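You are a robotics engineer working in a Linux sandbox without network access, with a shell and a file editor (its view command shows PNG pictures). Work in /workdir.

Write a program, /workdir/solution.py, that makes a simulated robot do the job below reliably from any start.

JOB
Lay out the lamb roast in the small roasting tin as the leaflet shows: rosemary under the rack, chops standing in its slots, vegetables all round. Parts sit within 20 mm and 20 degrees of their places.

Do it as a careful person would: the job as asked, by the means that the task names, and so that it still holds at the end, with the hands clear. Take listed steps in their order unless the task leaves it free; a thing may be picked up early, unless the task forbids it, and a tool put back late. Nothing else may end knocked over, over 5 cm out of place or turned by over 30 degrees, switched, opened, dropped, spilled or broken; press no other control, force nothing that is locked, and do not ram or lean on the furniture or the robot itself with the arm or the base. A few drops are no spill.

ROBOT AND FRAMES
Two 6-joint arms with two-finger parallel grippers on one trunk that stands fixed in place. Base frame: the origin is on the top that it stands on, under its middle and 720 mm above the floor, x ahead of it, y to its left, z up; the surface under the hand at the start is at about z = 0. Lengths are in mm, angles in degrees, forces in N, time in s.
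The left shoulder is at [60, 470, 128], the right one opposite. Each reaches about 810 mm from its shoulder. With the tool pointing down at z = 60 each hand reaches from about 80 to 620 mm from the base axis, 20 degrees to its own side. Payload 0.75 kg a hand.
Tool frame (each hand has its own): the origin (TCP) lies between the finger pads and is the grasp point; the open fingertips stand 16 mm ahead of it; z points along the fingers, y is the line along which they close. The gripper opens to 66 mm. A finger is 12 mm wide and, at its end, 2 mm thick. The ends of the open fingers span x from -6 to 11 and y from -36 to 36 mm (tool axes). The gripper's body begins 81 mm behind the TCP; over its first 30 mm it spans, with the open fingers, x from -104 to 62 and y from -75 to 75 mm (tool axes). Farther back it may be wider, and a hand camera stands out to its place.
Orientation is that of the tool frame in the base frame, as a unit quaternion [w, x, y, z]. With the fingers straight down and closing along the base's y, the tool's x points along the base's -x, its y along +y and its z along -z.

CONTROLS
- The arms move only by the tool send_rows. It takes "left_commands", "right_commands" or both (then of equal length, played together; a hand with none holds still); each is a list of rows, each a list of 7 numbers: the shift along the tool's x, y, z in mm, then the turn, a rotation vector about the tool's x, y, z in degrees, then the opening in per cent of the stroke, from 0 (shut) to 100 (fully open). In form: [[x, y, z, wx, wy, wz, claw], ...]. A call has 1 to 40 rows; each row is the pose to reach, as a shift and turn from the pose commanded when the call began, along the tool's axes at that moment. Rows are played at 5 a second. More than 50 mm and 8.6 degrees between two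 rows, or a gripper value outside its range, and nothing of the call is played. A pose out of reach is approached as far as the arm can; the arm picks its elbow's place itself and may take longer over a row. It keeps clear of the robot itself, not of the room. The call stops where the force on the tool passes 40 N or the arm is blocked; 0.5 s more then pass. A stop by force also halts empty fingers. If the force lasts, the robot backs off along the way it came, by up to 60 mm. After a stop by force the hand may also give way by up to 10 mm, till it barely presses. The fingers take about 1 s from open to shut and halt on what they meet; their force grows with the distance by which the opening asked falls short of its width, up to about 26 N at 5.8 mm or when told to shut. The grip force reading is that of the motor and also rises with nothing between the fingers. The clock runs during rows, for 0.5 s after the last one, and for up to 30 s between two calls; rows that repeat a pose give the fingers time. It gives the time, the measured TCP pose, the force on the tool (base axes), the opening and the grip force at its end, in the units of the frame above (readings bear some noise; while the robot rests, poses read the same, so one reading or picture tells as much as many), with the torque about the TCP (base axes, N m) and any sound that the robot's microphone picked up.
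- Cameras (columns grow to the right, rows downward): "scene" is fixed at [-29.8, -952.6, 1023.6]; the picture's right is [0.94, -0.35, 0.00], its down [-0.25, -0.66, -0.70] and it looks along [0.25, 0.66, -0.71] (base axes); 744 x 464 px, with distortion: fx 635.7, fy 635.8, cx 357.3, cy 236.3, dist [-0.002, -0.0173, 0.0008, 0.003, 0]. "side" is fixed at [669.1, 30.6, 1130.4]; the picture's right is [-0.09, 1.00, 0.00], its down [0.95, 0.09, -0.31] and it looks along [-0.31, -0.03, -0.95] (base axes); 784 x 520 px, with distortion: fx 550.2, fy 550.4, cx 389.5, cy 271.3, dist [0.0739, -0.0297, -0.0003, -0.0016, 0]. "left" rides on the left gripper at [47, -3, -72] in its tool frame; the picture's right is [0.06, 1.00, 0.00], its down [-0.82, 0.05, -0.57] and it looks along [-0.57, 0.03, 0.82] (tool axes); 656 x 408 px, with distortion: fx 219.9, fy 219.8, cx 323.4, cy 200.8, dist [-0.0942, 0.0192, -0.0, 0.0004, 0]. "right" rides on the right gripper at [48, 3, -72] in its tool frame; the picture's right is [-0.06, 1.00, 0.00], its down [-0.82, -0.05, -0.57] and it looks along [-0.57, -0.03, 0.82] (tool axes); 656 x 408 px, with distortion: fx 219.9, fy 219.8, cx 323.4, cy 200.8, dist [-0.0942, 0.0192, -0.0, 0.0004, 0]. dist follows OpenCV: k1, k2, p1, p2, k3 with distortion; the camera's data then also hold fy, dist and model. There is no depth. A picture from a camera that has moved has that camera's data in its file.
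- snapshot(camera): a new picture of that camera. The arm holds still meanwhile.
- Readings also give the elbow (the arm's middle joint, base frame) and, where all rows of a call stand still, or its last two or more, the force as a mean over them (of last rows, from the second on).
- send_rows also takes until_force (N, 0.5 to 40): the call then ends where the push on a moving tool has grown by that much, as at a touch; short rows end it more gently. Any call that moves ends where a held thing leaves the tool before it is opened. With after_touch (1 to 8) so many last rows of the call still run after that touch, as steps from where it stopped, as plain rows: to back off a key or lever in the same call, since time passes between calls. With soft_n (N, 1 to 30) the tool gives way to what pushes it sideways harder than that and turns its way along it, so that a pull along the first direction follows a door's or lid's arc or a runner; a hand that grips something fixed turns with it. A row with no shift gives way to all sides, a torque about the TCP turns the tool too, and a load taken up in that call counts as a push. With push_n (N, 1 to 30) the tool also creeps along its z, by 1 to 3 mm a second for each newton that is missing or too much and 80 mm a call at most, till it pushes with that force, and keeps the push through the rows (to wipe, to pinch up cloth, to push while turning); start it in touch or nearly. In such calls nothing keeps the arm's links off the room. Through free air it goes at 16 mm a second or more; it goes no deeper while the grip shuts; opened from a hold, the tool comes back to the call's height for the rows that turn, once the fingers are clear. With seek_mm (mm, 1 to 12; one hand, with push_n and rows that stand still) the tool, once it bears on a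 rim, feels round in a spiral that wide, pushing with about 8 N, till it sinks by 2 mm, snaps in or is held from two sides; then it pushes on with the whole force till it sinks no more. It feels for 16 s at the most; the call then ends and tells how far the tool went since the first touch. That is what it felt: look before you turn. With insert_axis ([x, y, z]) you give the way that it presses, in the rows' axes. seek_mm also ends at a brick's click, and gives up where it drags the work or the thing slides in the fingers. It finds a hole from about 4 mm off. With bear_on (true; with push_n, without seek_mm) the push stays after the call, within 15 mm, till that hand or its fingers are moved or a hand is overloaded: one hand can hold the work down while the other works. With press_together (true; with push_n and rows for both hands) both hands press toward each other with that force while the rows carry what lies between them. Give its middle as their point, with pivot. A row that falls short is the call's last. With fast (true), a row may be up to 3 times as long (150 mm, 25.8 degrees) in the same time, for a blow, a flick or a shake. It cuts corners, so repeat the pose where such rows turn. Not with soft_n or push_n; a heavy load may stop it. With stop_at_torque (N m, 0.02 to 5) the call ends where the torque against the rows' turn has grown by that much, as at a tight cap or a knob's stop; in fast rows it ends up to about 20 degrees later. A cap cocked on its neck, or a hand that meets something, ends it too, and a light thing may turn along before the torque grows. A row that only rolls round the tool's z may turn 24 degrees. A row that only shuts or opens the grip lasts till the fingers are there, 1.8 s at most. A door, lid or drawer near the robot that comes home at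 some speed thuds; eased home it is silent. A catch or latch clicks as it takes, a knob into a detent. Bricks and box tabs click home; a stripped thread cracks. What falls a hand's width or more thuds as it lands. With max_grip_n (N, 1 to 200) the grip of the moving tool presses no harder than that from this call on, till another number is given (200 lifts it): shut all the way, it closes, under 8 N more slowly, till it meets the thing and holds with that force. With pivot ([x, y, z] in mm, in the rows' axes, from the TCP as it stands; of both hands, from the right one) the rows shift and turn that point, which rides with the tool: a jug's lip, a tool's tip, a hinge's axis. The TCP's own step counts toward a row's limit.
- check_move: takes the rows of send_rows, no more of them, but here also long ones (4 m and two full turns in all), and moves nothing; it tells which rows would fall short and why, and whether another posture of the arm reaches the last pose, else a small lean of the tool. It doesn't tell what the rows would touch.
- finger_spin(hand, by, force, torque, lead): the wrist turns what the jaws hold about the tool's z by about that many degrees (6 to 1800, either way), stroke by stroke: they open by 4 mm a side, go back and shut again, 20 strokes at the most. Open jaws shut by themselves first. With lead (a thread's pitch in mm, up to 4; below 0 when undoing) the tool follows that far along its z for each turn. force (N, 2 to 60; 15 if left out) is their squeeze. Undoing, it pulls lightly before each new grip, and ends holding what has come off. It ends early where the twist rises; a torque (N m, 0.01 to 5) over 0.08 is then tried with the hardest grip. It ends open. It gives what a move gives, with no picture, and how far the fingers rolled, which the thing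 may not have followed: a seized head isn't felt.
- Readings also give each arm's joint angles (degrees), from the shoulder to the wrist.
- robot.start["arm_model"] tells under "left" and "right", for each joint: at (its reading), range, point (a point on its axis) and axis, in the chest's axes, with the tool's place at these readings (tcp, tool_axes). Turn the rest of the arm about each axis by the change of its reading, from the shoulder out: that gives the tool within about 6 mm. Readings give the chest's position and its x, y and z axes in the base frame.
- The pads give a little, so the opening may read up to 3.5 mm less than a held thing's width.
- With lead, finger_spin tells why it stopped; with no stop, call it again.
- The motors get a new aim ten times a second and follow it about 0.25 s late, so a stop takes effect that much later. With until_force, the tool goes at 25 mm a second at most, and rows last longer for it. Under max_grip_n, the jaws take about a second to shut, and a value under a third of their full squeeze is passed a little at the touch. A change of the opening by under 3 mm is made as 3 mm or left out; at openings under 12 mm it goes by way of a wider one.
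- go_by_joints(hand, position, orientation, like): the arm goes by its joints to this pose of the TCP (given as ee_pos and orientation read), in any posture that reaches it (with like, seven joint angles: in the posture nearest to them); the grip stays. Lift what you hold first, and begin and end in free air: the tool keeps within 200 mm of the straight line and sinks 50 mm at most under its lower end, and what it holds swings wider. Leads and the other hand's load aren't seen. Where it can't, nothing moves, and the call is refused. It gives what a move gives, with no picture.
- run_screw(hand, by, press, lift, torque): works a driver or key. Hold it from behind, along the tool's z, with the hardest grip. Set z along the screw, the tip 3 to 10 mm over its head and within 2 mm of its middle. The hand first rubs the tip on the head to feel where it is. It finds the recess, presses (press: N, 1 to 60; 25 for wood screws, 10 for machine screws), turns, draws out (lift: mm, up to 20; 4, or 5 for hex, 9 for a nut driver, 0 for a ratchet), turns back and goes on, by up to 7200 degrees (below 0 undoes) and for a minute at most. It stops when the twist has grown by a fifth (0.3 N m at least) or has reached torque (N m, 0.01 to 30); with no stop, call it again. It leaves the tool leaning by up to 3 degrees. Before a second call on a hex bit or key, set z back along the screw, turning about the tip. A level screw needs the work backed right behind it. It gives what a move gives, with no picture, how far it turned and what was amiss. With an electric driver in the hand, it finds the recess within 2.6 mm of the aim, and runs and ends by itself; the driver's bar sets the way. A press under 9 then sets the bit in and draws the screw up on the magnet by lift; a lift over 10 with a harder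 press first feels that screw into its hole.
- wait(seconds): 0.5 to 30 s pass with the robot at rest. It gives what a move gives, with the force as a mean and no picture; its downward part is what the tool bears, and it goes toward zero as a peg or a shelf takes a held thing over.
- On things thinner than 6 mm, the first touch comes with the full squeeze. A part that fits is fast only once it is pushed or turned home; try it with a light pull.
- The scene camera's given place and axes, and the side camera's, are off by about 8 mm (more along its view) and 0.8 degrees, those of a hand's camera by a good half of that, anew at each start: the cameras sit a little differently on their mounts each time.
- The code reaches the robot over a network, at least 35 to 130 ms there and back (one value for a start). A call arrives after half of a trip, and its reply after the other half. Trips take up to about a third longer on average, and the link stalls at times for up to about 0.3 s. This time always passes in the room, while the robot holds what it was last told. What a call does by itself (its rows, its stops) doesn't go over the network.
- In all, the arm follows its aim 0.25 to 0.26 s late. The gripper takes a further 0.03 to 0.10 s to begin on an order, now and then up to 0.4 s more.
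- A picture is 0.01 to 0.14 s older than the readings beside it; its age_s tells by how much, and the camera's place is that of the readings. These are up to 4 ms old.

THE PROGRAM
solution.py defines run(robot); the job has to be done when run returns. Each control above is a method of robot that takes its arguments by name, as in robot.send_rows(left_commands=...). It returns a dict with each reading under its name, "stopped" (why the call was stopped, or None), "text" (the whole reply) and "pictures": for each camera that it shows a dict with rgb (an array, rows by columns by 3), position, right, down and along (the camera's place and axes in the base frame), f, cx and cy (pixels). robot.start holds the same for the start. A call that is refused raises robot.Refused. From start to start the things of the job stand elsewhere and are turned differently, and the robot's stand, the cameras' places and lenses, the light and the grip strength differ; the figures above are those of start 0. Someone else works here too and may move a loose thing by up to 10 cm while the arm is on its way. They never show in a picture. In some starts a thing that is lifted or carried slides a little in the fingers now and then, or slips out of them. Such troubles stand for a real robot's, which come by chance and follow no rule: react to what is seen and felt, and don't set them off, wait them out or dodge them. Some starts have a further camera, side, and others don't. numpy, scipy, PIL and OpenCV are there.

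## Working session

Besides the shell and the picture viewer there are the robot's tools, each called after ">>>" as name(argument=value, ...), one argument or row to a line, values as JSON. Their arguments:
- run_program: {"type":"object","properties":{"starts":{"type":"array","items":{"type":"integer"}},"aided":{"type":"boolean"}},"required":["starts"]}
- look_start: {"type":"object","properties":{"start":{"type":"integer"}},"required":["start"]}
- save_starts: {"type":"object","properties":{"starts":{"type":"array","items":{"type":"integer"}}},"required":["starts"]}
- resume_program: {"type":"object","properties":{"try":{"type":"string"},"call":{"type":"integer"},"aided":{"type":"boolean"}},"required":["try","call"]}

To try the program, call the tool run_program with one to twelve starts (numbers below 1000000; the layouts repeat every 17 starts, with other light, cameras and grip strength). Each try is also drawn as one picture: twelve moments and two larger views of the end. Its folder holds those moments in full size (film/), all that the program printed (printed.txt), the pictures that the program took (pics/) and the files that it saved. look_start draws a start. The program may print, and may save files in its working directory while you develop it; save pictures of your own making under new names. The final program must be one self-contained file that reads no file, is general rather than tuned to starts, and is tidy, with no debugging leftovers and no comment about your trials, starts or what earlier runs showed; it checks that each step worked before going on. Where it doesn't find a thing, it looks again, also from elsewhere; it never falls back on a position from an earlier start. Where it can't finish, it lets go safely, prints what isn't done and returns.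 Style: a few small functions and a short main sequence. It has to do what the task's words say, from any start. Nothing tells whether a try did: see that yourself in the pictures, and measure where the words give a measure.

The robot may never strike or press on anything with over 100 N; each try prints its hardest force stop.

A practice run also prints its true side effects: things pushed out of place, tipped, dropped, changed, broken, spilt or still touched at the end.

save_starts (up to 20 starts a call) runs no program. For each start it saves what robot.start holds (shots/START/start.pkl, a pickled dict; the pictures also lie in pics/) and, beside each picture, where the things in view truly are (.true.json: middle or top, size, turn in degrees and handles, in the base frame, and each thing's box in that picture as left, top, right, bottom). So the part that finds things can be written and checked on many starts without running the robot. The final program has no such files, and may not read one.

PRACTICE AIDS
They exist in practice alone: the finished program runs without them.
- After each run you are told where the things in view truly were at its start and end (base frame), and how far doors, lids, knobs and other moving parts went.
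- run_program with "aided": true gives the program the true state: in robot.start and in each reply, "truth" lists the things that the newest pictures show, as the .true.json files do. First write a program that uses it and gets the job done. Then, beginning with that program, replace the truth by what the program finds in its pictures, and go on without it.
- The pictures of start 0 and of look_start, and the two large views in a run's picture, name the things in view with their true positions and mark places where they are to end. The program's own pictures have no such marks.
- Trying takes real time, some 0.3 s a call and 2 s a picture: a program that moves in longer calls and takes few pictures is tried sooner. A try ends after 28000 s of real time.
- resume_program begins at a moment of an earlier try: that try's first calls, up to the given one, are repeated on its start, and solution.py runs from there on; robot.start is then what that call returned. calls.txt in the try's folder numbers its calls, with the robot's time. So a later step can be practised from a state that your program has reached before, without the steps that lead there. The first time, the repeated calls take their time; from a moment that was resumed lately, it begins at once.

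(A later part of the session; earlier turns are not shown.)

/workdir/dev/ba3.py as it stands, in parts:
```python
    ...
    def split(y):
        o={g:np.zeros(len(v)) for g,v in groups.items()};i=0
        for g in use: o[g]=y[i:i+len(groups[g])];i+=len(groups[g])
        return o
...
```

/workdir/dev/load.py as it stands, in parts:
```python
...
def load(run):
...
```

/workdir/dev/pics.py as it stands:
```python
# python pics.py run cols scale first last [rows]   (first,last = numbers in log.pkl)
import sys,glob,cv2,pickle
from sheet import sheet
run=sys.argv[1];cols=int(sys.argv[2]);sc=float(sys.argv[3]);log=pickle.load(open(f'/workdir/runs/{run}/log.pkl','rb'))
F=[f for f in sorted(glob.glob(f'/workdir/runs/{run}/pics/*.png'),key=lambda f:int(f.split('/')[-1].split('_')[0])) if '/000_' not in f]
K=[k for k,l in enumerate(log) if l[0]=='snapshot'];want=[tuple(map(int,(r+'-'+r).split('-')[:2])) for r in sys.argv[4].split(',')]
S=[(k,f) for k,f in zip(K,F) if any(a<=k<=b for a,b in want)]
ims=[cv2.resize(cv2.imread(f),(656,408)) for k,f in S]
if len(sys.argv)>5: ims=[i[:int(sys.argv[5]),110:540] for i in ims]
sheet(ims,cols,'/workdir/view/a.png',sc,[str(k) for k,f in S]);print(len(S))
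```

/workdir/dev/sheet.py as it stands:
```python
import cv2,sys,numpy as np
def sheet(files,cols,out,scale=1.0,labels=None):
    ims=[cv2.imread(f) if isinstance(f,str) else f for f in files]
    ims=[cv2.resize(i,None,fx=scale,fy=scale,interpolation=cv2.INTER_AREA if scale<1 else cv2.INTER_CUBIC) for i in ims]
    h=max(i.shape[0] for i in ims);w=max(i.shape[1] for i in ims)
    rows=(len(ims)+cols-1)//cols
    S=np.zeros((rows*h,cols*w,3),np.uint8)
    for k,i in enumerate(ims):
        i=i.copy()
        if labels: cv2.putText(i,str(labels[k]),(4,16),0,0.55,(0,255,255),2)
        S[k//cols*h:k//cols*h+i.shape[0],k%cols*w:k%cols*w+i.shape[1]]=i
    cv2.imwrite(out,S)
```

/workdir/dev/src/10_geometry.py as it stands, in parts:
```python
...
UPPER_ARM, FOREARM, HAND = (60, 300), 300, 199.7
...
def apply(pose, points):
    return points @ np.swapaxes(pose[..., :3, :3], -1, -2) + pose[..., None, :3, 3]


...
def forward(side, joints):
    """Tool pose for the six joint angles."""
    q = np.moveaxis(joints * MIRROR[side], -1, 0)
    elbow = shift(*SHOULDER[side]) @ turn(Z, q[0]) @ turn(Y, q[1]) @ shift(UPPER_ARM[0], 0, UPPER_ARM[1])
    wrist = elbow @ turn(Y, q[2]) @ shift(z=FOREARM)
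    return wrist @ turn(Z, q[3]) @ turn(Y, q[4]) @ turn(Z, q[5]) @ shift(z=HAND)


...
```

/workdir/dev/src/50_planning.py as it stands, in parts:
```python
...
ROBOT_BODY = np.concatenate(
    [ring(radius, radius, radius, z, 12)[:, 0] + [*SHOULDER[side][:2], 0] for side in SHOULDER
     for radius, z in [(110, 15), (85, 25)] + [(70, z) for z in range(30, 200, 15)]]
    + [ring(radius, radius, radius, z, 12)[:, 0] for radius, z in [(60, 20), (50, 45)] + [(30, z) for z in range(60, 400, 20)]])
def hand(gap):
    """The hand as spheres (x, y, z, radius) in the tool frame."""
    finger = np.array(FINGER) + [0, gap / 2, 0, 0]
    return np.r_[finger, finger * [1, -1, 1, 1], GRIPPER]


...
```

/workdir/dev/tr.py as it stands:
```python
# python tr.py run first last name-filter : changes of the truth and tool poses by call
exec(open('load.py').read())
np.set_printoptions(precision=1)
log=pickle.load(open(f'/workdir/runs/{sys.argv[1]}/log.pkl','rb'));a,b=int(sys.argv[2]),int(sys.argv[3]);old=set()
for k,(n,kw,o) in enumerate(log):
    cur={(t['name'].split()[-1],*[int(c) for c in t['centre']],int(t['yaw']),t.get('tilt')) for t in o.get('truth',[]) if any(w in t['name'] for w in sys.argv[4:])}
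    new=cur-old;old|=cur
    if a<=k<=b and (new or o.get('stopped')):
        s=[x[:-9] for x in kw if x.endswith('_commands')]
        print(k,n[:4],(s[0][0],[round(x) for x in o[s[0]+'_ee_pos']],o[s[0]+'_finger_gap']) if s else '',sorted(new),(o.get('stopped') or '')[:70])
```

```bash
cd /workdir/dev; cat > calls.py <<'E'
# python calls.py run ranges : brief list of calls
import pickle,sys,numpy as np
log=pickle.load(open(f'/workdir/runs/{sys.argv[1]}/log.pkl','rb'))
want=[tuple(map(int,(r+'-'+r).split('-')[:2])) for r in sys.argv[2].split(',')]
for k,(n,kw,o) in enumerate(log):
    if any(a<=k<=b for a,b in want) and n=='send_rows':
        s=[x[:-9] for x in kw if x.endswith('_commands')][0];R=kw[s+'_commands']
        print(k,s[0],len(R),np.round(R[-1],0).astype(int).tolist(),{a:b for a,b in kw.items() if 'comm' not in a} or '','p',o[s+'_ee_pos'],'F',o[s+'_force'],'g',o[s+'_finger_gap'],o[s+'_grasp_force'],'t',o['clock'],(o.get('stopped') or '')[:110])
E
python calls.py 013_start34 55-57,75-77,95-97; python calls.py 013_start36 55-66,84-95,104-113; grep -v "  see" ../runs/013_start37/lines.txt | cut -c1-130
```

```text
55 l 4 [2, 1, 24, 0, 0, 0, 67] {'until_force': 6} p [516.8, 297.8, 37.5] F [2.0, -0.1, 3.8] g 44.1 0.0 t 128.3 
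56 l 4 [1, 2, 22, 0, 0, 0, 67] {'until_force': 6} p [515.7, 298.3, 17.2] F [1.1, -1.9, 3.3] g 44.1 0.4 t 130.1 stopped in row 4 (left hand): the force on the tool changed by as much as was asked; the commanded pose now li
57 l 1 [0, 0, 0, 0, 0, 0, 0] {'max_grip_n': 4} p [514.9, 295.8, 17.3] F [0.5, -0.4, 0.7] g 21.4 3.2 t 132.3 
75 l 4 [-4, 1, 26, -1, -1, 0, 67] {'until_force': 6} p [508.0, 72.8, 48.6] F [-7.5, 5.3, 0.3] g 44.1 0.0 t 164.4 stopped in row 2 (left hand): the force on the tool changed by as much as was asked; the commanded pose now li
76 l 6 [8, -2, -66, 4, 5, 0, 67]  p [512.4, 70.4, 111.9] F [-6.0, 3.5, -0.9] g 44.1 0.0 t 166.2 
77 l 4 [6, -2, -50, 3, 4, 0, 100]  p [512.1, 70.8, 156.5] F [-4.9, 3.9, -3.3] g 65.9 0.1 t 167.6 
95 l 4 [-2, 0, 21, 0, 0, 0, 67] {'until_force': 6} p [505.3, 73.6, 50.2] F [-8.8, 7.9, -1.1] g 44.1 0.1 t 208.7 stopped in row 1 (left hand): the force on the tool changed by as much as was asked; the commanded pose now li
96 l 6 [8, -1, -66, 4, 5, 0, 67]  p [509.5, 70.4, 101.9] F [14.5, -12.6, 1.2] g 44.1 0.0 t 210.5 
97 l 4 [6, -1, -50, 3, 3, 0, 100]  p [508.6, 71.6, 162.1] F [-5.0, 5.4, -3.1] g 65.9 0.1 t 211.9 
55 r 4 [4, 1, 23, 0, 0, 0, 67] {'until_force': 6} p [495.8, -229.0, 41.4] F [0.6, 0.2, 3.3] g 43.9 0.0 t 129.8 
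56 r 4 [3, 0, 24, 0, 0, 0, 67] {'until_force': 6} p [496.4, -229.2, 17.7] F [0.6, 1.3, 7.1] g 43.9 0.0 t 131.7 
57 r 1 [0, 0, 0, 0, 0, 0, 0] {'max_grip_n': 4} p [496.6, -228.8, 17.5] F [1.1, 1.8, 8.6] g 35.7 3.8 t 137.2 
58 r 6 [-6, -1, -65, 0, 0, -1, 0]  p [492.6, -230.6, 64.4] F [3.9, 2.4, -3.8] g 12.9 0.1 t 139.2 
59 r 12 [-222, 132, -46, 0, 1, -32, 0]  p [244.7, -239.5, 143.3] F [5.3, 5.2, 1.5] g 0.0 23.2 t 142.3 
60 r 3 [-3, 1, 6, 0, -1, 0, 0]  p [241.4, -240.6, 139.8] F [2.6, 3.7, 2.3] g 0.0 23.3 t 143.6 
62 r 4 [5, 3, 65, -1, 0, 1, 0]  p [238.9, -241.5, 78.7] F [1.1, 1.8, 4.0] g 0.0 23.3 t 145.0 
63 r 3 [3, 0, 17, 0, 0, 0, 0]  p [241.3, -241.1, 60.8] F [0.2, 0.8, 3.0] g 0.0 23.3 t 146.2 
64 r 4 [3, 2, 23, 0, 0, 0, 0] {'until_force': 6} p [241.9, -241.1, 38.5] F [1.2, 0.5, 3.2] g 0.0 23.4 t 148.1 
65 r 4 [3, 2, 26, 0, 0, 0, 0] {'until_force': 6} p [241.9, -242.4, 21.1] F [-1.5, -1.5, -0.7] g 0.0 23.4 t 149.8 stopped in row 3 (right hand): the force on the tool changed by as much as was asked; the commanded pose now l
66 r 1 [0, 0, 0, 0, 0, 0, 48] {'max_grip_n': 200} p [242.2, -243.0, 21.0] F [1.8, 1.5, -0.1] g 32.0 0.1 t 151.0 
84 r 4 [0, 0, 24, 0, 0, 1, 67] {'until_force': 6} p [496.4, -238.1, 39.3] F [3.8, 1.2, 2.1] g 43.9 0.0 t 206.2 
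85 r 4 [-1, 2, 22, 0, 0, 0, 67] {'until_force': 6} p [494.8, -235.0, 18.8] F [-0.9, 0.4, 2.4] g 43.9 0.1 t 208.0 
86 r 1 [0, 0, 0, 0, 0, 0, 0] {'max_grip_n': 4} p [495.4, -234.6, 18.1] F [-3.2, -1.8, 2.8] g 20.4 2.9 t 210.4 
87 r 6 [6, 0, -65, 0, 0, -1, 0]  p [492.8, -234.5, 66.2] F [0.6, 0.2, -5.2] g 20.4 3.0 t 212.2 
88 r 12 [214, -140, -43, 1, -2, -35, 0]  p [245.7, -242.0, 143.7] F [4.9, 5.8, 2.6] g 20.4 2.8 t 215.3 
89 r 3 [1, 2, 6, 0, 1, 0, 0]  p [243.8, -240.6, 141.9] F [-0.9, -0.5, 2.2] g 20.4 3.0 t 216.4 
91 r 4 [-5, -2, 67, 1, 1, 1, 0]  p [244.6, -239.5, 76.2] F [0.9, 0.4, 3.6] g 20.4 2.7 t 217.9 
92 r 3 [-1, -3, 15, 0, 0, 0, 0]  p [245.0, -241.7, 60.6] F [0.0, 1.1, 3.3] g 20.4 3.0 t 219.1 
93 r 4 [-2, -1, 23, 0, 0, 1, 0] {'until_force': 6} p [246.0, -241.9, 38.7] F [1.5, 0.5, 3.8] g 20.4 3.2 t 221.0 
94 r 4 [-2, -2, 26, 0, 0, 0, 0] {'until_force': 6} p [245.9, -242.9, 21.1] F [-1.5, -1.8, 1.2] g 19.0 9.8 t 222.7 stopped in row 3 (right hand): the force on the tool changed by as much as was asked; the commanded pose now l
95 r 1 [0, 0, 0, 0, 0, 0, 48] {'max_grip_n': 200} p [246.9, -243.4, 20.9] F [1.0, 1.6, 0.3] g 32.3 0.0 t 223.7 
104 r 4 [-9, 2, 25, 0, 0, 0, 67] {'until_force': 6} p [514.0, -34.1, 32.8] F [2.5, 3.1, 3.4] g 43.9 0.1 t 240.7 
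105 r 4 [-8, 2, 23, 0, 0, 0, 67] {'until_force': 6} p [512.5, -35.1, 11.7] F [0.4, 0.6, 5.5] g 43.9 0.1 t 242.6 
106 r 1 [0, 0, 0, 0, 0, 0, 0] {'max_grip_n': 4} p [512.4, -34.8, 11.5] F [-1.2, -0.7, 6.6] g 36.4 2.7 t 248.2 
107 r 6 [17, -5, -62, 1, 0, -1, 0]  p [511.7, -34.0, 61.2] F [6.2, 5.8, 0.0] g 10.5 0.1 t 250.3 
108 r 28 [-230, 170, -149, -60, 2, 166, 0]  p [254.8, -207.3, 145.4] F [5.4, 5.6, -1.0] g 0.0 10.4 t 256.7 
109 r 3 [1, -1, 2, 0, 0, 1, 0]  p [253.4, -208.8, 144.3] F [4.5, 3.8, -0.6] g 0.0 10.5 t 257.9 
111 r 4 [-27, 0, 57, 0, 0, 1, 0]  p [252.2, -207.0, 87.6] F [0.7, 0.8, 2.7] g 0.0 10.5 t 259.4 
112 r 3 [-9, -1, 18, 0, 1, 0, 0]  p [250.8, -207.7, 65.9] F [-1.9, -2.3, 1.7] g 0.0 10.3 t 260.5 
113 r 4 [-11, -1, 19, 0, 0, 1, 0] {'until_force': 6} p [253.5, -206.6, 46.2] F [1.0, 1.1, 3.3] g 0.0 9.9 t 262.4 
50 found ti58 ch55 ch55 ch59 ch59 ch50 pe72 pe72 on76 on80 to77 to75 to73 to68 po70 po65 po56 po71 sp34 sp30 ra24
50 sprig left 2.1 [429.5 230.2  18.6] -> [301.3 -71.8   1.7] lean 0 0
57   down -3 True [-0.7  0.3  0.7] [-0.3  0.  -0.2]
58   gap 21.1 5.5
63   gap 20.3
65   down 20 True [ 0.7  0.3 23.8] [ 0.6 -0.3  0. ]
68   gap 20.3
71   down -5 True [ 0.  -1.2  0.6] [-0.1  0.   0.1]
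74 SETBACK the sprig did not get down to its place
85   known ti ch ch ch ch ch pe pe on on to to to to po po po po sp sp ra
85 sprig left 2.1 [418.9 226.8  17. ] -> [301.1 -72.    1.8] lean 0 0
93   down -3 True [-1.5 -0.5  1.4] [-0.4  0.1 -0. ]
94   gap 21.4 2.7
99   gap 20.3
101   down 20 True [ 1.2  0.8 31.8] [ 0.5 -0.2 -0.2]
104   gap 20.3
107   down -5 True [-0.4  0.2  0.1] [0.2 0.  0.2]
110 SETBACK the sprig did not get down to its place
121   known ti ch ch ch ch ch pe pe on on to to to to po po po po sp sp ra
121 sprig left 2.1 [407.8 228.   17. ] -> [301.2 -72.1   1.8] lean 0 0
129   down -3 True [ 1.4 -0.8  1.4] [0.  0.  0.1]
130   gap 21.4 2.5
135   gap 20.3
137   down 20 True [-0.5  1.9 17.9] [ 0.7 -0.4 -0.3]
141 sprig left 2.0 [122.8 149.1   4.8] -> [299.3 -42.1   1.8] lean 0 0
148   down -3 True [-0.6  0.4  3.7] [ 0.1 -0.1 -0.2]
149   gap 21.4 4.9
154   gap 20.3
156   down 20 True [ 1.2 -2.1 26.9] [ 0.9 -0.4  0.1]
159   gap 20.3
162   down -5 True [-0.3 -0.2 -0.2] [-0.   0.1 -0.2]
165 SETBACK the sprig did not get down to its place
176   known ti ch ch ch ch pe pe on on to to to to po po po po sp sp ra
176 sprig left 2.0 [118.4 148.3   5.4] -> [299.4 -42.4   1.2] lean 0 0
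184   down -3 True [-0.4 -0.1  3.5] [-0.2 -0.   0.1]
185   gap 21.4 2.3
190   gap 20.3
193   down -5 False [ 1.1 -1.3  1.3] [ 0.7 -0.2 -0.1]
197 rack left 0.0 [568.3 367.2  32.6] -> [300.4 -58.4   1.2] lean 0 0
204   down 0 True [-1.7 -1.2 -1.6] [-0.6  0.   0.1]
205   gap 34.7 21.2
210   gap 34.7
212   down 20 True [ 1.4  1.2 16.2] [-0.3 -1.2  0.1]
216 chop left 6.8 [416.7 370.   23.2] -> [  80. -190.    0.] lean 40 53
223   down -3 True [-0.1  0.8 -0.2] [-0.1  0.2 -0. ]
224   gap 9.4 21.1
227   gap 9.4
230   down -5 False [-0.1 -0.3  4. ] [-0.1 -0.7  0.2]
233 chop right 0.0 [  75.7 -188.3   40.2] -> [359.2 -48.5  25.5] lean 0 0
241   down 0 False [0.4 0.8 0.6] [ 0.  -0.1 -0. ]
242   gap 9.0 21.2
249   gap 9.0
252   down -5 False [ 1.6 -1.  -1.2] [-0.2  0.4  0.1]
256 chop left 6.8 [329.6 371.3  23.1] -> [ 150. -250.    0.] lean 40 53
264   down -3 True [ 0.9 -0.1  0.4] [ 0.3  0.2 -0.2]
265   gap 9.4 21.2
268   gap 9.4
270   down 20 True [ 9.1  4.9 21.9] [-0.2  0.6 -0.3]
273   gap 9.4
276   down -5 True [ 1.2 -0.3 -0.3] [ 0.4  0.6 -0.2]
279 SETBACK the chop did not get down to its place
290   known ti ch ch ch ch pe pe on on to to to to po po po po sp sp ra
290 chop left 6.8 [328.6 371.6  23.4] -> [ 100. -200.    0.] lean 40 53
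298   down -3 True [ 0.8  0.5 -0.1] [ 0.3  0.2 -0.5]
299   gap 9.4 20.7
302   gap 9.4
305   down -5 False [0.4 0.1 3.5] [ 0.1 -0.5  0.3]
308 chop right 0.0 [  95.9 -197.9   40.2] -> [328.2 -51.2  25.9] lean 0 0
316   down 0 False [-0.  -1.3 -0.6] [ 0.1 -0.2  0.2]
317   gap 9.0 20.9
324   gap 9.0
327   down -5 False [1.1 1.1 5.3] [ 0.8 -0.8 -0.2]
331 chop left 8.2 [308.1 253.6  22.9] -> [540. 190.   0.] lean 30 62
339   down -3 True [ 0.7 -1.   0.1] [ 0.1 -0.1  0.3]
340   gap 9.4 21.0
343   gap 9.4
346   down -5 False [ 3.1 -1.5  1. ] [ 0.3 -0.3 -0.1]
349 chop left 1.2 [542.2 186.   40.2] -> [297.4 -55.5  23. ] lean 20 20
356   down 0 False [-0.4  0.3  1.9] [-0.4 -0.5  0.1]
357   gap 9.0 21.2
364   gap 9.0
367   down -5 False [ 1.  -0.6  5. ] [-0.4 -0.9  0.3]
371 chop left 8.1 [239.5 369.   23.1] -> [ 110. -250.    0.] lean 30 62
378   down -3 False [ 0.2 -0.1  8.1] [-0. -0. -0.]
379   gap 9.4 21.1
383   gap 9.4
386   down -5 False [21.  20.3 70.4] [ 0.7 -0.1  0.7]
390   gap 9.4
393   down -5 False [ 0.7 -0.3  0.7] [0.1 0.  0.1]
396 SETBACK the chop did not get down to its place
407   known ti ch ch ch ch pe pe on on to to to to po po po po sp sp ra
407 chop left 8.7 [239.4 367.5  22.6] -> [ 120. -240.    0.] lean 30 62
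415   down -3 False [4.2 1.7 6.6] [-1.9  0.1  1.3]
416   gap 9.4 21.2
419   gap 9.4
422   down -5 False [-1.3 -0.3  5.3] [0.1 0.9 0.5]
425 chop right 0.0 [ 115.5 -238.8   40.2] -> [266.4 -59.1  22.6] lean 0 0
433   down 0 False [0.3 0.9 0.1] [ 0.  -0.2  0.4]
434   gap 9.0 21.1
441   gap 9.0
443   down 20 True [-1.9 -0.2 38. ] [ 0.7 -1.  -0.2]
446   gap 9.0
449   down -5 True [-0.9  0.7 -0.5] [-0.2  0.2  0.1]
452 SETBACK the chop did not get down to its place
463   known ti ch ch ch ch pe pe on on to to to to po po po po sp sp ra
463 chop right 0.0 [ 109.9 -238.9   41. ] -> [266.7 -56.1  23.9] lean 0 0
471   down 0 False [-1.4 -0.6  0.6] [-0.2  0.2 -0.6]
472   gap 9.0 21.0
479   gap 9.0
481   down 20 True [ 0.   0.2 44.8] [ 0.2 -0.5 -0.2]
484   gap 9.0
487   down -5 True [0.9 0.7 0.1] [-0.1 -0.1  0.1]
490 SETBACK the chop did not get down to its place
```

```bash
cd /workdir/dev; python calls.py 013_start37 63-65,100-101,155-156,210-212,268-270,382-386,412-415,440-443,479-481 | cut -c1-210; python - <<'E'
import pickle
log=pickle.load(open('/workdir/runs/013_start37/log.pkl','rb'))
for k in (384,386,443): print(k,log[k][2]['text'][:700].replace('\n',' | '),'\n')
print([ (t['name'],t['size']) for t in log[0][2]['truth']][:4])
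E
sed -n '/^425/,/^452/p' ../runs/013_start37/lines.txt | grep -v "^46"; python tr.py 013_start37 425 490 chop rack
```

```text
63 l 3 [0, -1, 12, 1, 0, 0, 0]  p [275.7, -80.6, 62.2] F [-5.1, 12.0, -0.3] g 20.3 4.0 t 145.1 
64 l 4 [-1, 1, 22, 0, 0, 0, 0] {'until_force': 6} p [276.1, -80.7, 43.3] F [-1.9, 6.9, -2.4] g 20.3 3.5 t 146.7 stopped in row 3 (left hand): the force on the tool changed by as much as was asked; the commanded
65 l 6 [4, 3, -65, -5, 3, 0, 0]  p [278.0, -84.9, 101.3] F [5.5, -15.7, 0.1] g 20.3 3.8 t 148.5 
100 l 4 [-1, 1, 25, 0, 0, 0, 0] {'until_force': 6} p [277.2, -81.0, 52.6] F [-4.0, 7.8, -1.5] g 20.3 4.4 t 232.6 stopped in row 2 (left hand): the force on the tool changed by as much as was asked; the commande
101 l 6 [4, 3, -66, -6, 3, 0, 0]  p [279.5, -86.0, 106.1] F [2.3, -6.0, -2.3] g 20.3 4.0 t 234.4 
155 l 4 [2, -1, 25, 0, 0, 0, 0] {'until_force': 6} p [299.6, -53.3, 50.5] F [2.5, -6.0, 1.5] g 20.3 3.9 t 346.9 stopped in row 4 (left hand): the force on the tool changed by as much as was asked; the commanded
156 l 6 [-3, 1, -65, 0, 0, 0, 0]  p [299.1, -51.1, 115.7] F [-4.7, 11.2, -3.1] g 20.3 4.0 t 348.6 
210 l 4 [-1, 1, 29, -1, -2, 0, 0]  p [296.1, -61.6, 86.6] F [4.1, -9.2, 0.0] g 34.7 21.4 t 468.7 
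211 l 4 [0, 1, 19, 0, 0, 0, 0] {'until_force': 6} p [296.2, -60.7, 64.1] F [7.2, -15.4, -1.5] g 34.7 21.2 t 470.1 stopped in row 2 (left hand): the force on the tool changed by as much as was asked; the command
212 l 1 [0, 0, 0, 0, 0, 0, 67] {'max_grip_n': 200} p [297.3, -60.6, 63.3] F [5.8, -12.8, -1.4] g 44.5 0.0 t 471.1 
268 l 3 [10, 0, 8, 0, 0, 0, 0]  p [144.5, -246.7, 145.0] F [0.6, -2.3, 2.8] g 9.4 21.4 t 584.2 
269 l 4 [18, -3, 14, 0, 0, 0, 0] {'until_force': 6} p [139.0, -248.0, 128.8] F [-0.3, -0.5, -2.2] g 9.4 20.8 t 585.6 stopped in row 2 (left hand): the force on the tool changed by as much as was asked; the comm
270 l 6 [-47, 4, -39, 0, 0, 0, 0]  p [160.1, -237.7, 169.5] F [0.7, -1.9, -5.6] g 9.4 21.1 t 587.4 
382 l 4 [-50, 12, 22, -1, 0, -1, 0]  p [102.4, -230.1, 174.8] F [-0.1, 5.1, 1.0] g 9.4 21.1 t 809.7 
383 l 4 [-31, 6, 15, -1, 0, -1, 0]  p [102.4, -230.1, 174.6] F [-0.4, 3.8, 1.9] g 9.4 20.8 t 810.5 
384 l 6 [-51, 8, 26, -1, 0, -1, 0] {'until_force': 6} p [102.4, -230.1, 174.5] F [0.5, 4.8, 1.0] g 9.4 21.2 t 811.2 
385 l 8 [-72, 10, 37, -1, 0, -1, 0] {'until_force': 6} p [102.4, -230.2, 174.3] F [0.5, 3.9, 2.2] g 9.4 21.2 t 812.0 
386 l 6 [54, -4, -30, 0, 0, 0, 0]  p [116.3, -217.9, 208.3] F [0.2, -1.4, -4.3] g 9.4 21.4 t 813.8 
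412 l 4 [6, -9, 11, 4, 0, -3, 52]  p [253.8, 427.1, 52.4] F [-2.1, 0.3, 1.0] g 33.9 0.0 t 877.6 
413 l 4 [7, -8, 11, 4, 0, -2, 52] {'until_force': 6} p [247.9, 427.1, 37.6] F [-3.7, -0.9, 0.4] g 33.9 0.0 t 879.2 
414 l 4 [6, -10, 12, 5, 0, -3, 52] {'until_force': 6} p [245.6, 426.7, 31.8] F [-3.3, -0.6, -2.0] g 33.9 0.0 t 880.2 
415 l 1 [0, 0, 0, 0, 0, 0, 0] {'max_grip_n': 200} p [245.1, 425.9, 32.1] F [-2.6, -2.4, -0.5] g 9.4 21.2 t 881.4 
440 r 3 [1, 3, 1, 0, -1, 0, 0]  p [265.0, -73.3, 176.9] F [6.2, 12.0, 2.1] g 9.0 21.2 t 930.5 
441 r 3 [0, 1, 9, 0, -1, 0, 0]  p [262.5, -73.3, 168.2] F [6.4, 11.0, 1.4] g 9.0 20.3 t 931.7 
442 r 4 [0, -3, 24, 0, 0, 0, 0] {'until_force': 6} p [262.1, -74.0, 161.9] F [-1.9, -1.8, -1.6] g 9.0 20.8 t 933.2 stopped in row 2 (right hand): the force on the tool changed by as much as was asked; the comma
443 r 6 [-1, 3, -65, 0, 0, 0, 0]  p [261.3, -75.7, 223.2] F [-2.3, -3.6, -5.7] g 9.0 21.1 t 935.0 
479 r 3 [0, 1, 14, 0, 0, 0, 0]  p [267.4, -74.3, 173.2] F [1.4, 2.4, -2.3] g 9.0 20.9 t 1022.6 
480 r 4 [0, -1, 26, 0, 0, 0, 0] {'until_force': 6} p [267.1, -74.1, 170.8] F [2.3, 4.9, 0.6] g 9.0 20.8 t 1023.7 stopped in row 1 (right hand): the force on the tool changed by as much as was asked; the command
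481 r 6 [0, 3, -65, 0, 0, 0, 0]  p [266.4, -76.1, 234.2] F [-2.8, -5.1, -5.4] g 9.0 20.7 t 1025.4 
384 clock: 811.2 | left_ee_pos: [102.4, -230.1, 174.5] | left_orientation: [0.311, 0.811, -0.262, 0.422] | left_force: [0.5, 4.8, 1.0] | left_ft_torque: [0.07, 0.04, 0.11] | left_finger_gap: 9.4 | left_grasp_force: 21.2 | left_joint angles: [96.3, 47.0, 0.0, 47.6, -56.6, 45.9, -92.9] | left_elbow: [31.1, 210.9, 289.1] | left hand out of reach, approached as far as the arm can: row 1 (row 1: the arm would meet the robot's body; short by 13.0 mm and 0.0 degrees) | right_ee_pos: [278.0, -472.1, 298.5] | right_orientation: [0.0, -0.003, 1.0, 0.009] | right_force: [0.1, 0.1, -0.2] | right_ft_torque: [0.03, 0.01, 0.01] | right_finger_gap: 65.9 | right_grasp_force: 0.0 | right_joint angles: [-1.4, -25.0, 0.0, 100.9, 1.0, 104.1, -1.6] 

386 clock: 813.8 | left_ee_pos: [116.3, -217.9, 208.3] | left_orientation: [0.297, 0.815, -0.267, 0.419] | left_force: [0.2, -1.4, -4.3] | left_mean force: [-0.31, -4.33, -4.05] | left_ft_torque: [-0.14, 0.1, -0.15] | left_finger_gap: 9.4 | left_grasp_force: 21.4 | left_joint angles: [95.1, 43.1, 0.0, 47.6, -51.7, 48.3, -100.1] | left_elbow: [37.9, 221.9, 306.1] | right_ee_pos: [278.0, -472.1, 298.5] | right_orientation: [0.0, -0.003, 1.0, 0.009] | right_force: [0.5, -0.9, 0.6] | right_mean force: [-0.07, -0.07, 0.4] | right_ft_torque: [0.05, 0.0, 0.04] | right_finger_gap: 65.9 | right_grasp_force: 0.0 | right_joint angles: [-1.4, -25.0, 0.0, 100.9, 1.0, 104.1, -1.6] | right_elbow: [-13.0, -467.8, 425.0] | left joints allow a turn a 

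443 clock: 935.0 | left_ee_pos: [277.0, 471.0, 298.1] | left_orientation: [-0.004, 0.0, 1.0, -0.011] | left_force: [1.3, -1.6, 1.9] | left_mean force: [1.19, -0.04, 1.09] | left_ft_torque: [-0.05, 0.07, -0.02] | left_finger_gap: 65.9 | left_grasp_force: 0.1 | left_joint angles: [-1.4, -24.9, 0.0, 100.9, 1.3, 104.5, -1.2] | left_elbow: [-12.2, 467.8, 424.8] | right_ee_pos: [261.3, -75.7, 223.2] | right_orientation: [0.014, 0.732, -0.681, -0.016] | right_force: [-2.3, -3.6, -5.7] | right_mean force: [-2.1, -3.61, -4.82] | right_ft_torque: [0.16, -0.07, 0.01] | right_finger_gap: 9.0 | right_grasp_force: 21.1 | right_joint angles: [62.0, 17.7, 0.0, 67.2, 2.1, 96.3, -31.9] | right_elbow: [129.1, -339.9, 396.0] | right joints allow a turn 

[('small roasting tin', [340.0, 260.0, 45.0]), ('long rosemary sprig', [107.0, 24.0, 9.0]), ('long rosemary sprig', [107.0, 24.0, 9.0]), ('wire chop rack', [159.0, 80.0, 58.0])]
425 chop right 0.0 [ 115.5 -238.8   40.2] -> [266.4 -59.1  22.6] lean 0 0
428   see chop 0.39 [ 1.4 -3.5 -0.5  1.1] at [ 116.2 -240.5   -0.5]
430   see chop 0.43 [-0.3 -0.1 -0.8  1.1] at [ 116.2 -240.1   -1.3]
433   down 0 False [0.3 0.9 0.1] [ 0.  -0.2  0.4]
434   gap 9.0 21.1
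438   see rack 0.25 [-0.2 -0.3  0.4 -0.6] at [297.1 -56.6  -1.5]
440   see rack 0.29 [-0.8  0.8 -0.7  0.3] at [296.2 -55.9  -2.2]
441   gap 9.0
443   down 20 True [-1.9 -0.2 38. ] [ 0.7 -1.  -0.2]
446   gap 9.0
449   down -5 True [-0.9  0.7 -0.5] [-0.2  0.2  0.1]
452 SETBACK the chop did not get down to its place
433 send ('r', [104, -244, 100], 9.0) [('chop', 111, -238, 59, -105, 1)] 
434 send ('r', [104, -246, 157], 9.0) [('chop', 111, -241, 117, -105, 2)] 
435 send ('r', [265, -73, 256], 9.0) [('chop', 263, -57, 215, 3, 1)] 
436 send ('r', [266, -74, 244], 9.0) [('chop', 264, -58, 203, 3, 0)] 
438 send ('r', [266, -72, 182], 9.0) [('chop', 265, -57, 141, 2, 1)] 
440 send ('r', [265, -73, 177], 9.0) [('chop', 263, -58, 136, 2, 0)] 
441 send ('r', [262, -73, 168], 9.0) [('chop', 261, -57, 127, 3, 1)] 
442 send ('r', [262, -74, 162], 9.0) [('chop', 260, -58, 121, 3, 1)] stopped in row 2 (right hand): the force on the tool changed by as muc
443 send ('r', [261, -76, 223], 9.0) [('chop', 259, -60, 182, 3, 0)] 
444 send ('r', [106, -242, 222], 9.0) [('chop', 113, -236, 182, -105, 1)] 
445 send ('r', [105, -243, 161], 9.0) [('chop', 112, -237, 121, -105, 1)] 
446 send ('r', [104, -242, 143], 9.0) [('chop', 111, -237, 102, -105, 1)] 
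447 send ('r', [104, -244, 119], 9.0) [('chop', 111, -238, 79, -105, 1)] 
448 send ('r', [104, -243, 99], 9.0) [('chop', 110, -238, 59, -106, 0)] stopped in row 4 (right hand): the force on the tool changed by as muc
471 send ('r', [101, -244, 101], 9.0) [('chop', 110, -239, 59, -106, 0)] 
472 send ('r', [100, -246, 158], 9.0) [('chop', 109, -242, 116, -106, 1)] 
473 send ('r', [267, -73, 258], 9.0) [('chop', 264, -54, 215, 3, 2)] 
474 send ('r', [268, -71, 246], 9.0) [('chop', 265, -53, 203, 3, 0)] 
476 send ('r', [268, -71, 177], 9.0) [('chop', 265, -55, 135, 3, 2)] 
478 send ('r', [269, -75, 184], 9.0) [('chop', 266, -57, 141, 4, 0)] 
479 send ('r', [267, -74, 173], 9.0) [('chop', 265, -56, 131, 5, 1)] 
480 send ('r', [267, -74, 171], 9.0) [('chop', 265, -56, 128, 5, 1)] stopped in row 1 (right hand): the force on the tool changed by as muc
481 send ('r', [266, -76, 234], 9.0) [('chop', 264, -58, 192, 4, 1)] 
482 send ('r', [102, -241, 222], 9.0) [('chop', 112, -236, 181, -105, 1)] 
483 send ('r', [100, -245, 161], 9.0) [('chop', 109, -240, 119, -106, 1)] 
484 send ('r', [101, -243, 145], 9.0) [('chop', 110, -238, 103, -106, 0)] 
485 send ('r', [102, -243, 121], 9.0) [('chop', 111, -238, 79, -106, 0)] 
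486 send ('r', [102, -243, 101], 9.0) [('chop', 111, -238, 59, -106, 1)] stopped in row 4 (right hand): the force on the tool changed by as muc
487 send ('r', [102, -243, 101], 17.9) [('chop', 111, -239, 59, -106, 0)] 
```

```bash
cd /workdir/dev; python - <<'E'
import pickle,glob,re
for f in sorted(glob.glob('/workdir/runs/01[013]*/log.pkl')):
    log=pickle.load(open(f,'rb'))
    for k,(n,kw,o) in enumerate(log):
        for l in o.get('text','').split('\n'):
            if 'out of reach' in l or 'short' in l:
                s=l.split()[0]
                print(f[14:25],k,o.get(s+'_joint angles'),l[-100:])
log=pickle.load(open('/workdir/runs/013_start37/log.pkl','rb'))
print(log[442][2]['stopped']); print([k for k in log[442][2]]); print(log[442][2]['text'][-900:])
for f in sorted(glob.glob('/workdir/runs/*/log.pkl')):
    try:
        log=pickle.load(open(f,'rb'))
        c=[l for l in log if l[0]=='check_move']
        if c: print(f,len(c),c[0][2],c[-1][2]); break
    except Exception as e: pass
E
```

```text
011_start0/ 551 [15.2, 63.4, 0.0, 15.9, 4.6, 112.1, -149.3] proached as far as the arm can: row 2 (row 2: the arm is stretched; short by 4.0 mm and 5.0 degrees)
011_start0/ 552 [15.2, 63.8, 0.0, 13.7, 4.5, 112.4, -149.2] proached as far as the arm can: row 1 (row 1: the arm is stretched; short by 4.0 mm and 4.0 degrees)
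011_start0/ 553 [15.2, 63.5, 0.0, 14.7, 4.5, 112.5, -149.2] proached as far as the arm can: row 1 (row 1: the arm is stretched; short by 4.0 mm and 3.0 degrees)
011_start0/ 555 [15.3, 64.4, 0.0, 14.9, 4.5, 113.5, -148.9] proached as far as the arm can: row 1 (row 1: the arm is stretched; short by 8.0 mm and 0.0 degrees)
011_start0/ 559 [70.8, -4.4, 0.0, 125.9, 33.2, 26.5, 175.5]  arm can: row 3 (row 3: joint 6 at its end (1 is at the shoulder); short by 26.0 mm and 8.0 degrees)
011_start0/ 562 [70.7, 1.5, 0.0, 125.8, 36.7, 26.5, 175.6]  arm can: row 1 (row 1: joint 6 at its end (1 is at the shoulder); short by 11.0 mm and 2.0 degrees)
011_start0/ 565 [70.8, 3.8, 0.0, 125.6, 37.5, 24.5, 175.2] e arm can: row 2 (row 2: joint 6 at its end (1 is at the shoulder); short by 8.0 mm and 1.0 degrees)
011_start0/ 777 [79.7, 68.4, 0.0, 12.1, 6.8, 96.6, 152.9] proached as far as the arm can: row 2 (row 2: the arm is stretched; short by 8.0 mm and 0.0 degrees)
011_start0/ 850 [57.4, 67.1, 0.0, 13.8, -20.4, 77.6, -130.7] proached as far as the arm can: row 1 (row 1: the arm is stretched; short by 8.0 mm and 3.0 degrees)
011_start0/ 851 [57.4, 66.5, 0.0, 14.8, -20.5, 77.0, -130.1] roached as far as the arm can: row 1 (row 1: the arm is stretched; short by 10.0 mm and 2.0 degrees)
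011_start0/ 852 [57.4, 66.4, 0.0, 13.4, -20.3, 77.6, -130.3] proached as far as the arm can: row 1 (row 1: the arm is stretched; short by 9.0 mm and 1.0 degrees)
011_start0/ 854 [57.4, 66.3, 0.0, 13.7, -20.2, 78.9, -131.0] roached as far as the arm can: row 2 (row 2: the arm is stretched; short by 16.0 mm and 0.0 degrees)
011_start0/ 859 [44.1, 60.5, 0.0, 20.3, 29.8, 121.7, 61.4] e arm can: row 1 (row 1: joint 5 at its end (1 is at the shoulder); short by 9.0 mm and 2.0 degrees)
011_start0/ 860 [44.1, 60.4, 0.0, 20.7, 29.7, 121.6, 61.3]  arm can: row 1 (row 1: joint 5 at its end (1 is at the shoulder); short by 11.0 mm and 1.0 degrees)
011_start0/ 861 [44.1, 61.1, 0.0, 20.0, 29.6, 121.4, 61.2] e arm can: row 1 (row 1: joint 5 at its end (1 is at the shoulder); short by 6.0 mm and 1.0 degrees)
011_start0/ 863 [43.9, 62.7, 0.0, 14.2, 30.7, 122.1, 63.7] e arm can: row 1 (row 1: joint 5 at its end (1 is at the shoulder); short by 4.0 mm and 0.0 degrees)
011_start0/ 866 [43.9, 60.5, 0.0, 12.3, 31.4, 123.5, 64.1]  arm can: row 2 (row 2: joint 5 at its end (1 is at the shoulder); short by 20.0 mm and 2.0 degrees)
013_start37 150 [66.5, 53.6, 0.0, 17.9, -1.7, 105.6, 64.2] oached as far as the arm can: row 16 (row 16: the arm is stretched; short by 5.0 mm and 3.0 degrees)
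013_start37 377 [-17.0, -19.2, 0.0, 157.2, 39.5, 48.7, -120.2] as the arm can: row 2 (row 2: the arm would meet the robot's body; short by 10.0 mm and 0.0 degrees)
013_start37 382 [96.3, 47.0, 0.0, 47.6, -56.5, 45.9, -92.9] as the arm can: row 2 (row 2: the arm would meet the robot's body; short by 24.0 mm and 1.0 degrees)
013_start37 383 [96.3, 47.0, 0.0, 47.6, -56.5, 45.9, -92.9] as the arm can: row 1 (row 1: the arm would meet the robot's body; short by 18.0 mm and 1.0 degrees)
013_start37 384 [96.3, 47.0, 0.0, 47.6, -56.6, 45.9, -92.9] as the arm can: row 1 (row 1: the arm would meet the robot's body; short by 13.0 mm and 0.0 degrees)
013_start37 385 [96.3, 47.0, 0.0, 47.6, -56.6, 45.9, -92.9] as the arm can: row 1 (row 1: the arm would meet the robot's body; short by 14.0 mm and 0.0 degrees)
013_start37 392 [-16.7, -18.9, 0.0, 157.1, 39.4, 48.7, -120.0]  as the arm can: row 2 (row 2: the arm would meet the robot's body; short by 5.0 mm and 0.0 degrees)
013_start37 414 [-16.8, -19.9, 0.0, 158.0, 41.0, 46.4, -121.5]  as the arm can: row 2 (row 2: the arm would meet the robot's body; short by 9.0 mm and 3.0 degrees)
stopped in row 2 (right hand): the force on the tool changed by as much as was asked; the commanded pose now lies on the row's line, as far along as the tool got
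['stopped', 'text', 'clock', 'left_ee_pos', 'left_orientation', 'left_force', 'left_ft_torque', 'left_finger_gap', 'left_grasp_force', 'left_joint angles', 'left_elbow', 'right_ee_pos', 'right_orientation', 'right_force', 'right_ft_torque', 'right_finger_gap', 'right_grasp_force', 'right_joint angles', 'right_elbow', "right joints allow a turn about the tool's z of", 'chest position', 'chest axes', 'stopped in row 2 (right hand)', 'truth', 'pictures']
: [277.0, 471.0, 298.1]
left_orientation: [-0.004, 0.0, 1.0, -0.011]
left_force: [1.1, -0.2, 1.4]
left_ft_torque: [-0.01, 0.13, -0.03]
left_finger_gap: 65.9
left_grasp_force: 0.1
left_joint angles: [-1.4, -24.9, 0.0, 100.9, 1.3, 104.5, -1.2]
left_elbow: [-12.2, 467.8, 424.8]
right_ee_pos: [262.1, -74.0, 161.9]
right_orientation: [0.007, 0.731, -0.682, -0.017]
right_force: [-1.9, -1.8, -1.6]
right_ft_torque: [0.2, -0.02, -0.01]
right_finger_gap: 9.0
right_grasp_force: 20.8
right_joint angles: [62.0, 17.6, 0.0, 79.0, 2.1, 83.7, -32.2]
right_elbow: [129.1, -339.9, 396.0]
right joints allow a turn about the tool's z of: [200.0, -140.0]
chest position: [0.0, -0.0, 127.9]
chest axes: [[1.0, 0.0, 0.0], [0.0, 1.0, 0.0], [0.0, 0.0, 1.0]]
stopped in row 2 (right hand): the force on the tool changed by as much as was asked; the commanded pose now lies on the row's line, as far along as the tool got
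```

```bash
cd /workdir/dev; python - <<'E'
exec(open('load.py').read())
for q in ([-17.0,-19.2,157.2,39.5,48.7,-120.2],[-16.8,-19.9,158.0,41.0,46.4,-121.5],[96.3,47.0,47.6,-56.5,45.9,-92.9]):
    P=forward('left',np.array(q));S=hand(34);c=apply(P,S[:,:3]);d=cKDTree(ROBOT_BODY).query(c)[0]-S[:,3];k=d.argmin()
    print(P[:3,3],P[:3,3]-HAND*P[:3,2],d[k],S[k],c[k])
E
python pics.py 013_start36 3 0.6 69-79
```

```text
[241.77 425.78  32.69] [211.81 516.41 208.1 ] 24.271272698168453 [  6. -60. -88.  17.] [169.44 454.74 105.56]
[245.75 426.97  31.82] [208.05 514.7  207.22] 25.30314366092503 [  6. -60. -88.  17.] [170.37 453.94 102.33]
[ 102.98 -230.48  174.61] [ -1.38 -85.98 264.66] 2.3803497419384883 [   0.    0. -210.   48.] [ -6.76 -78.53 269.3 ]
5
```

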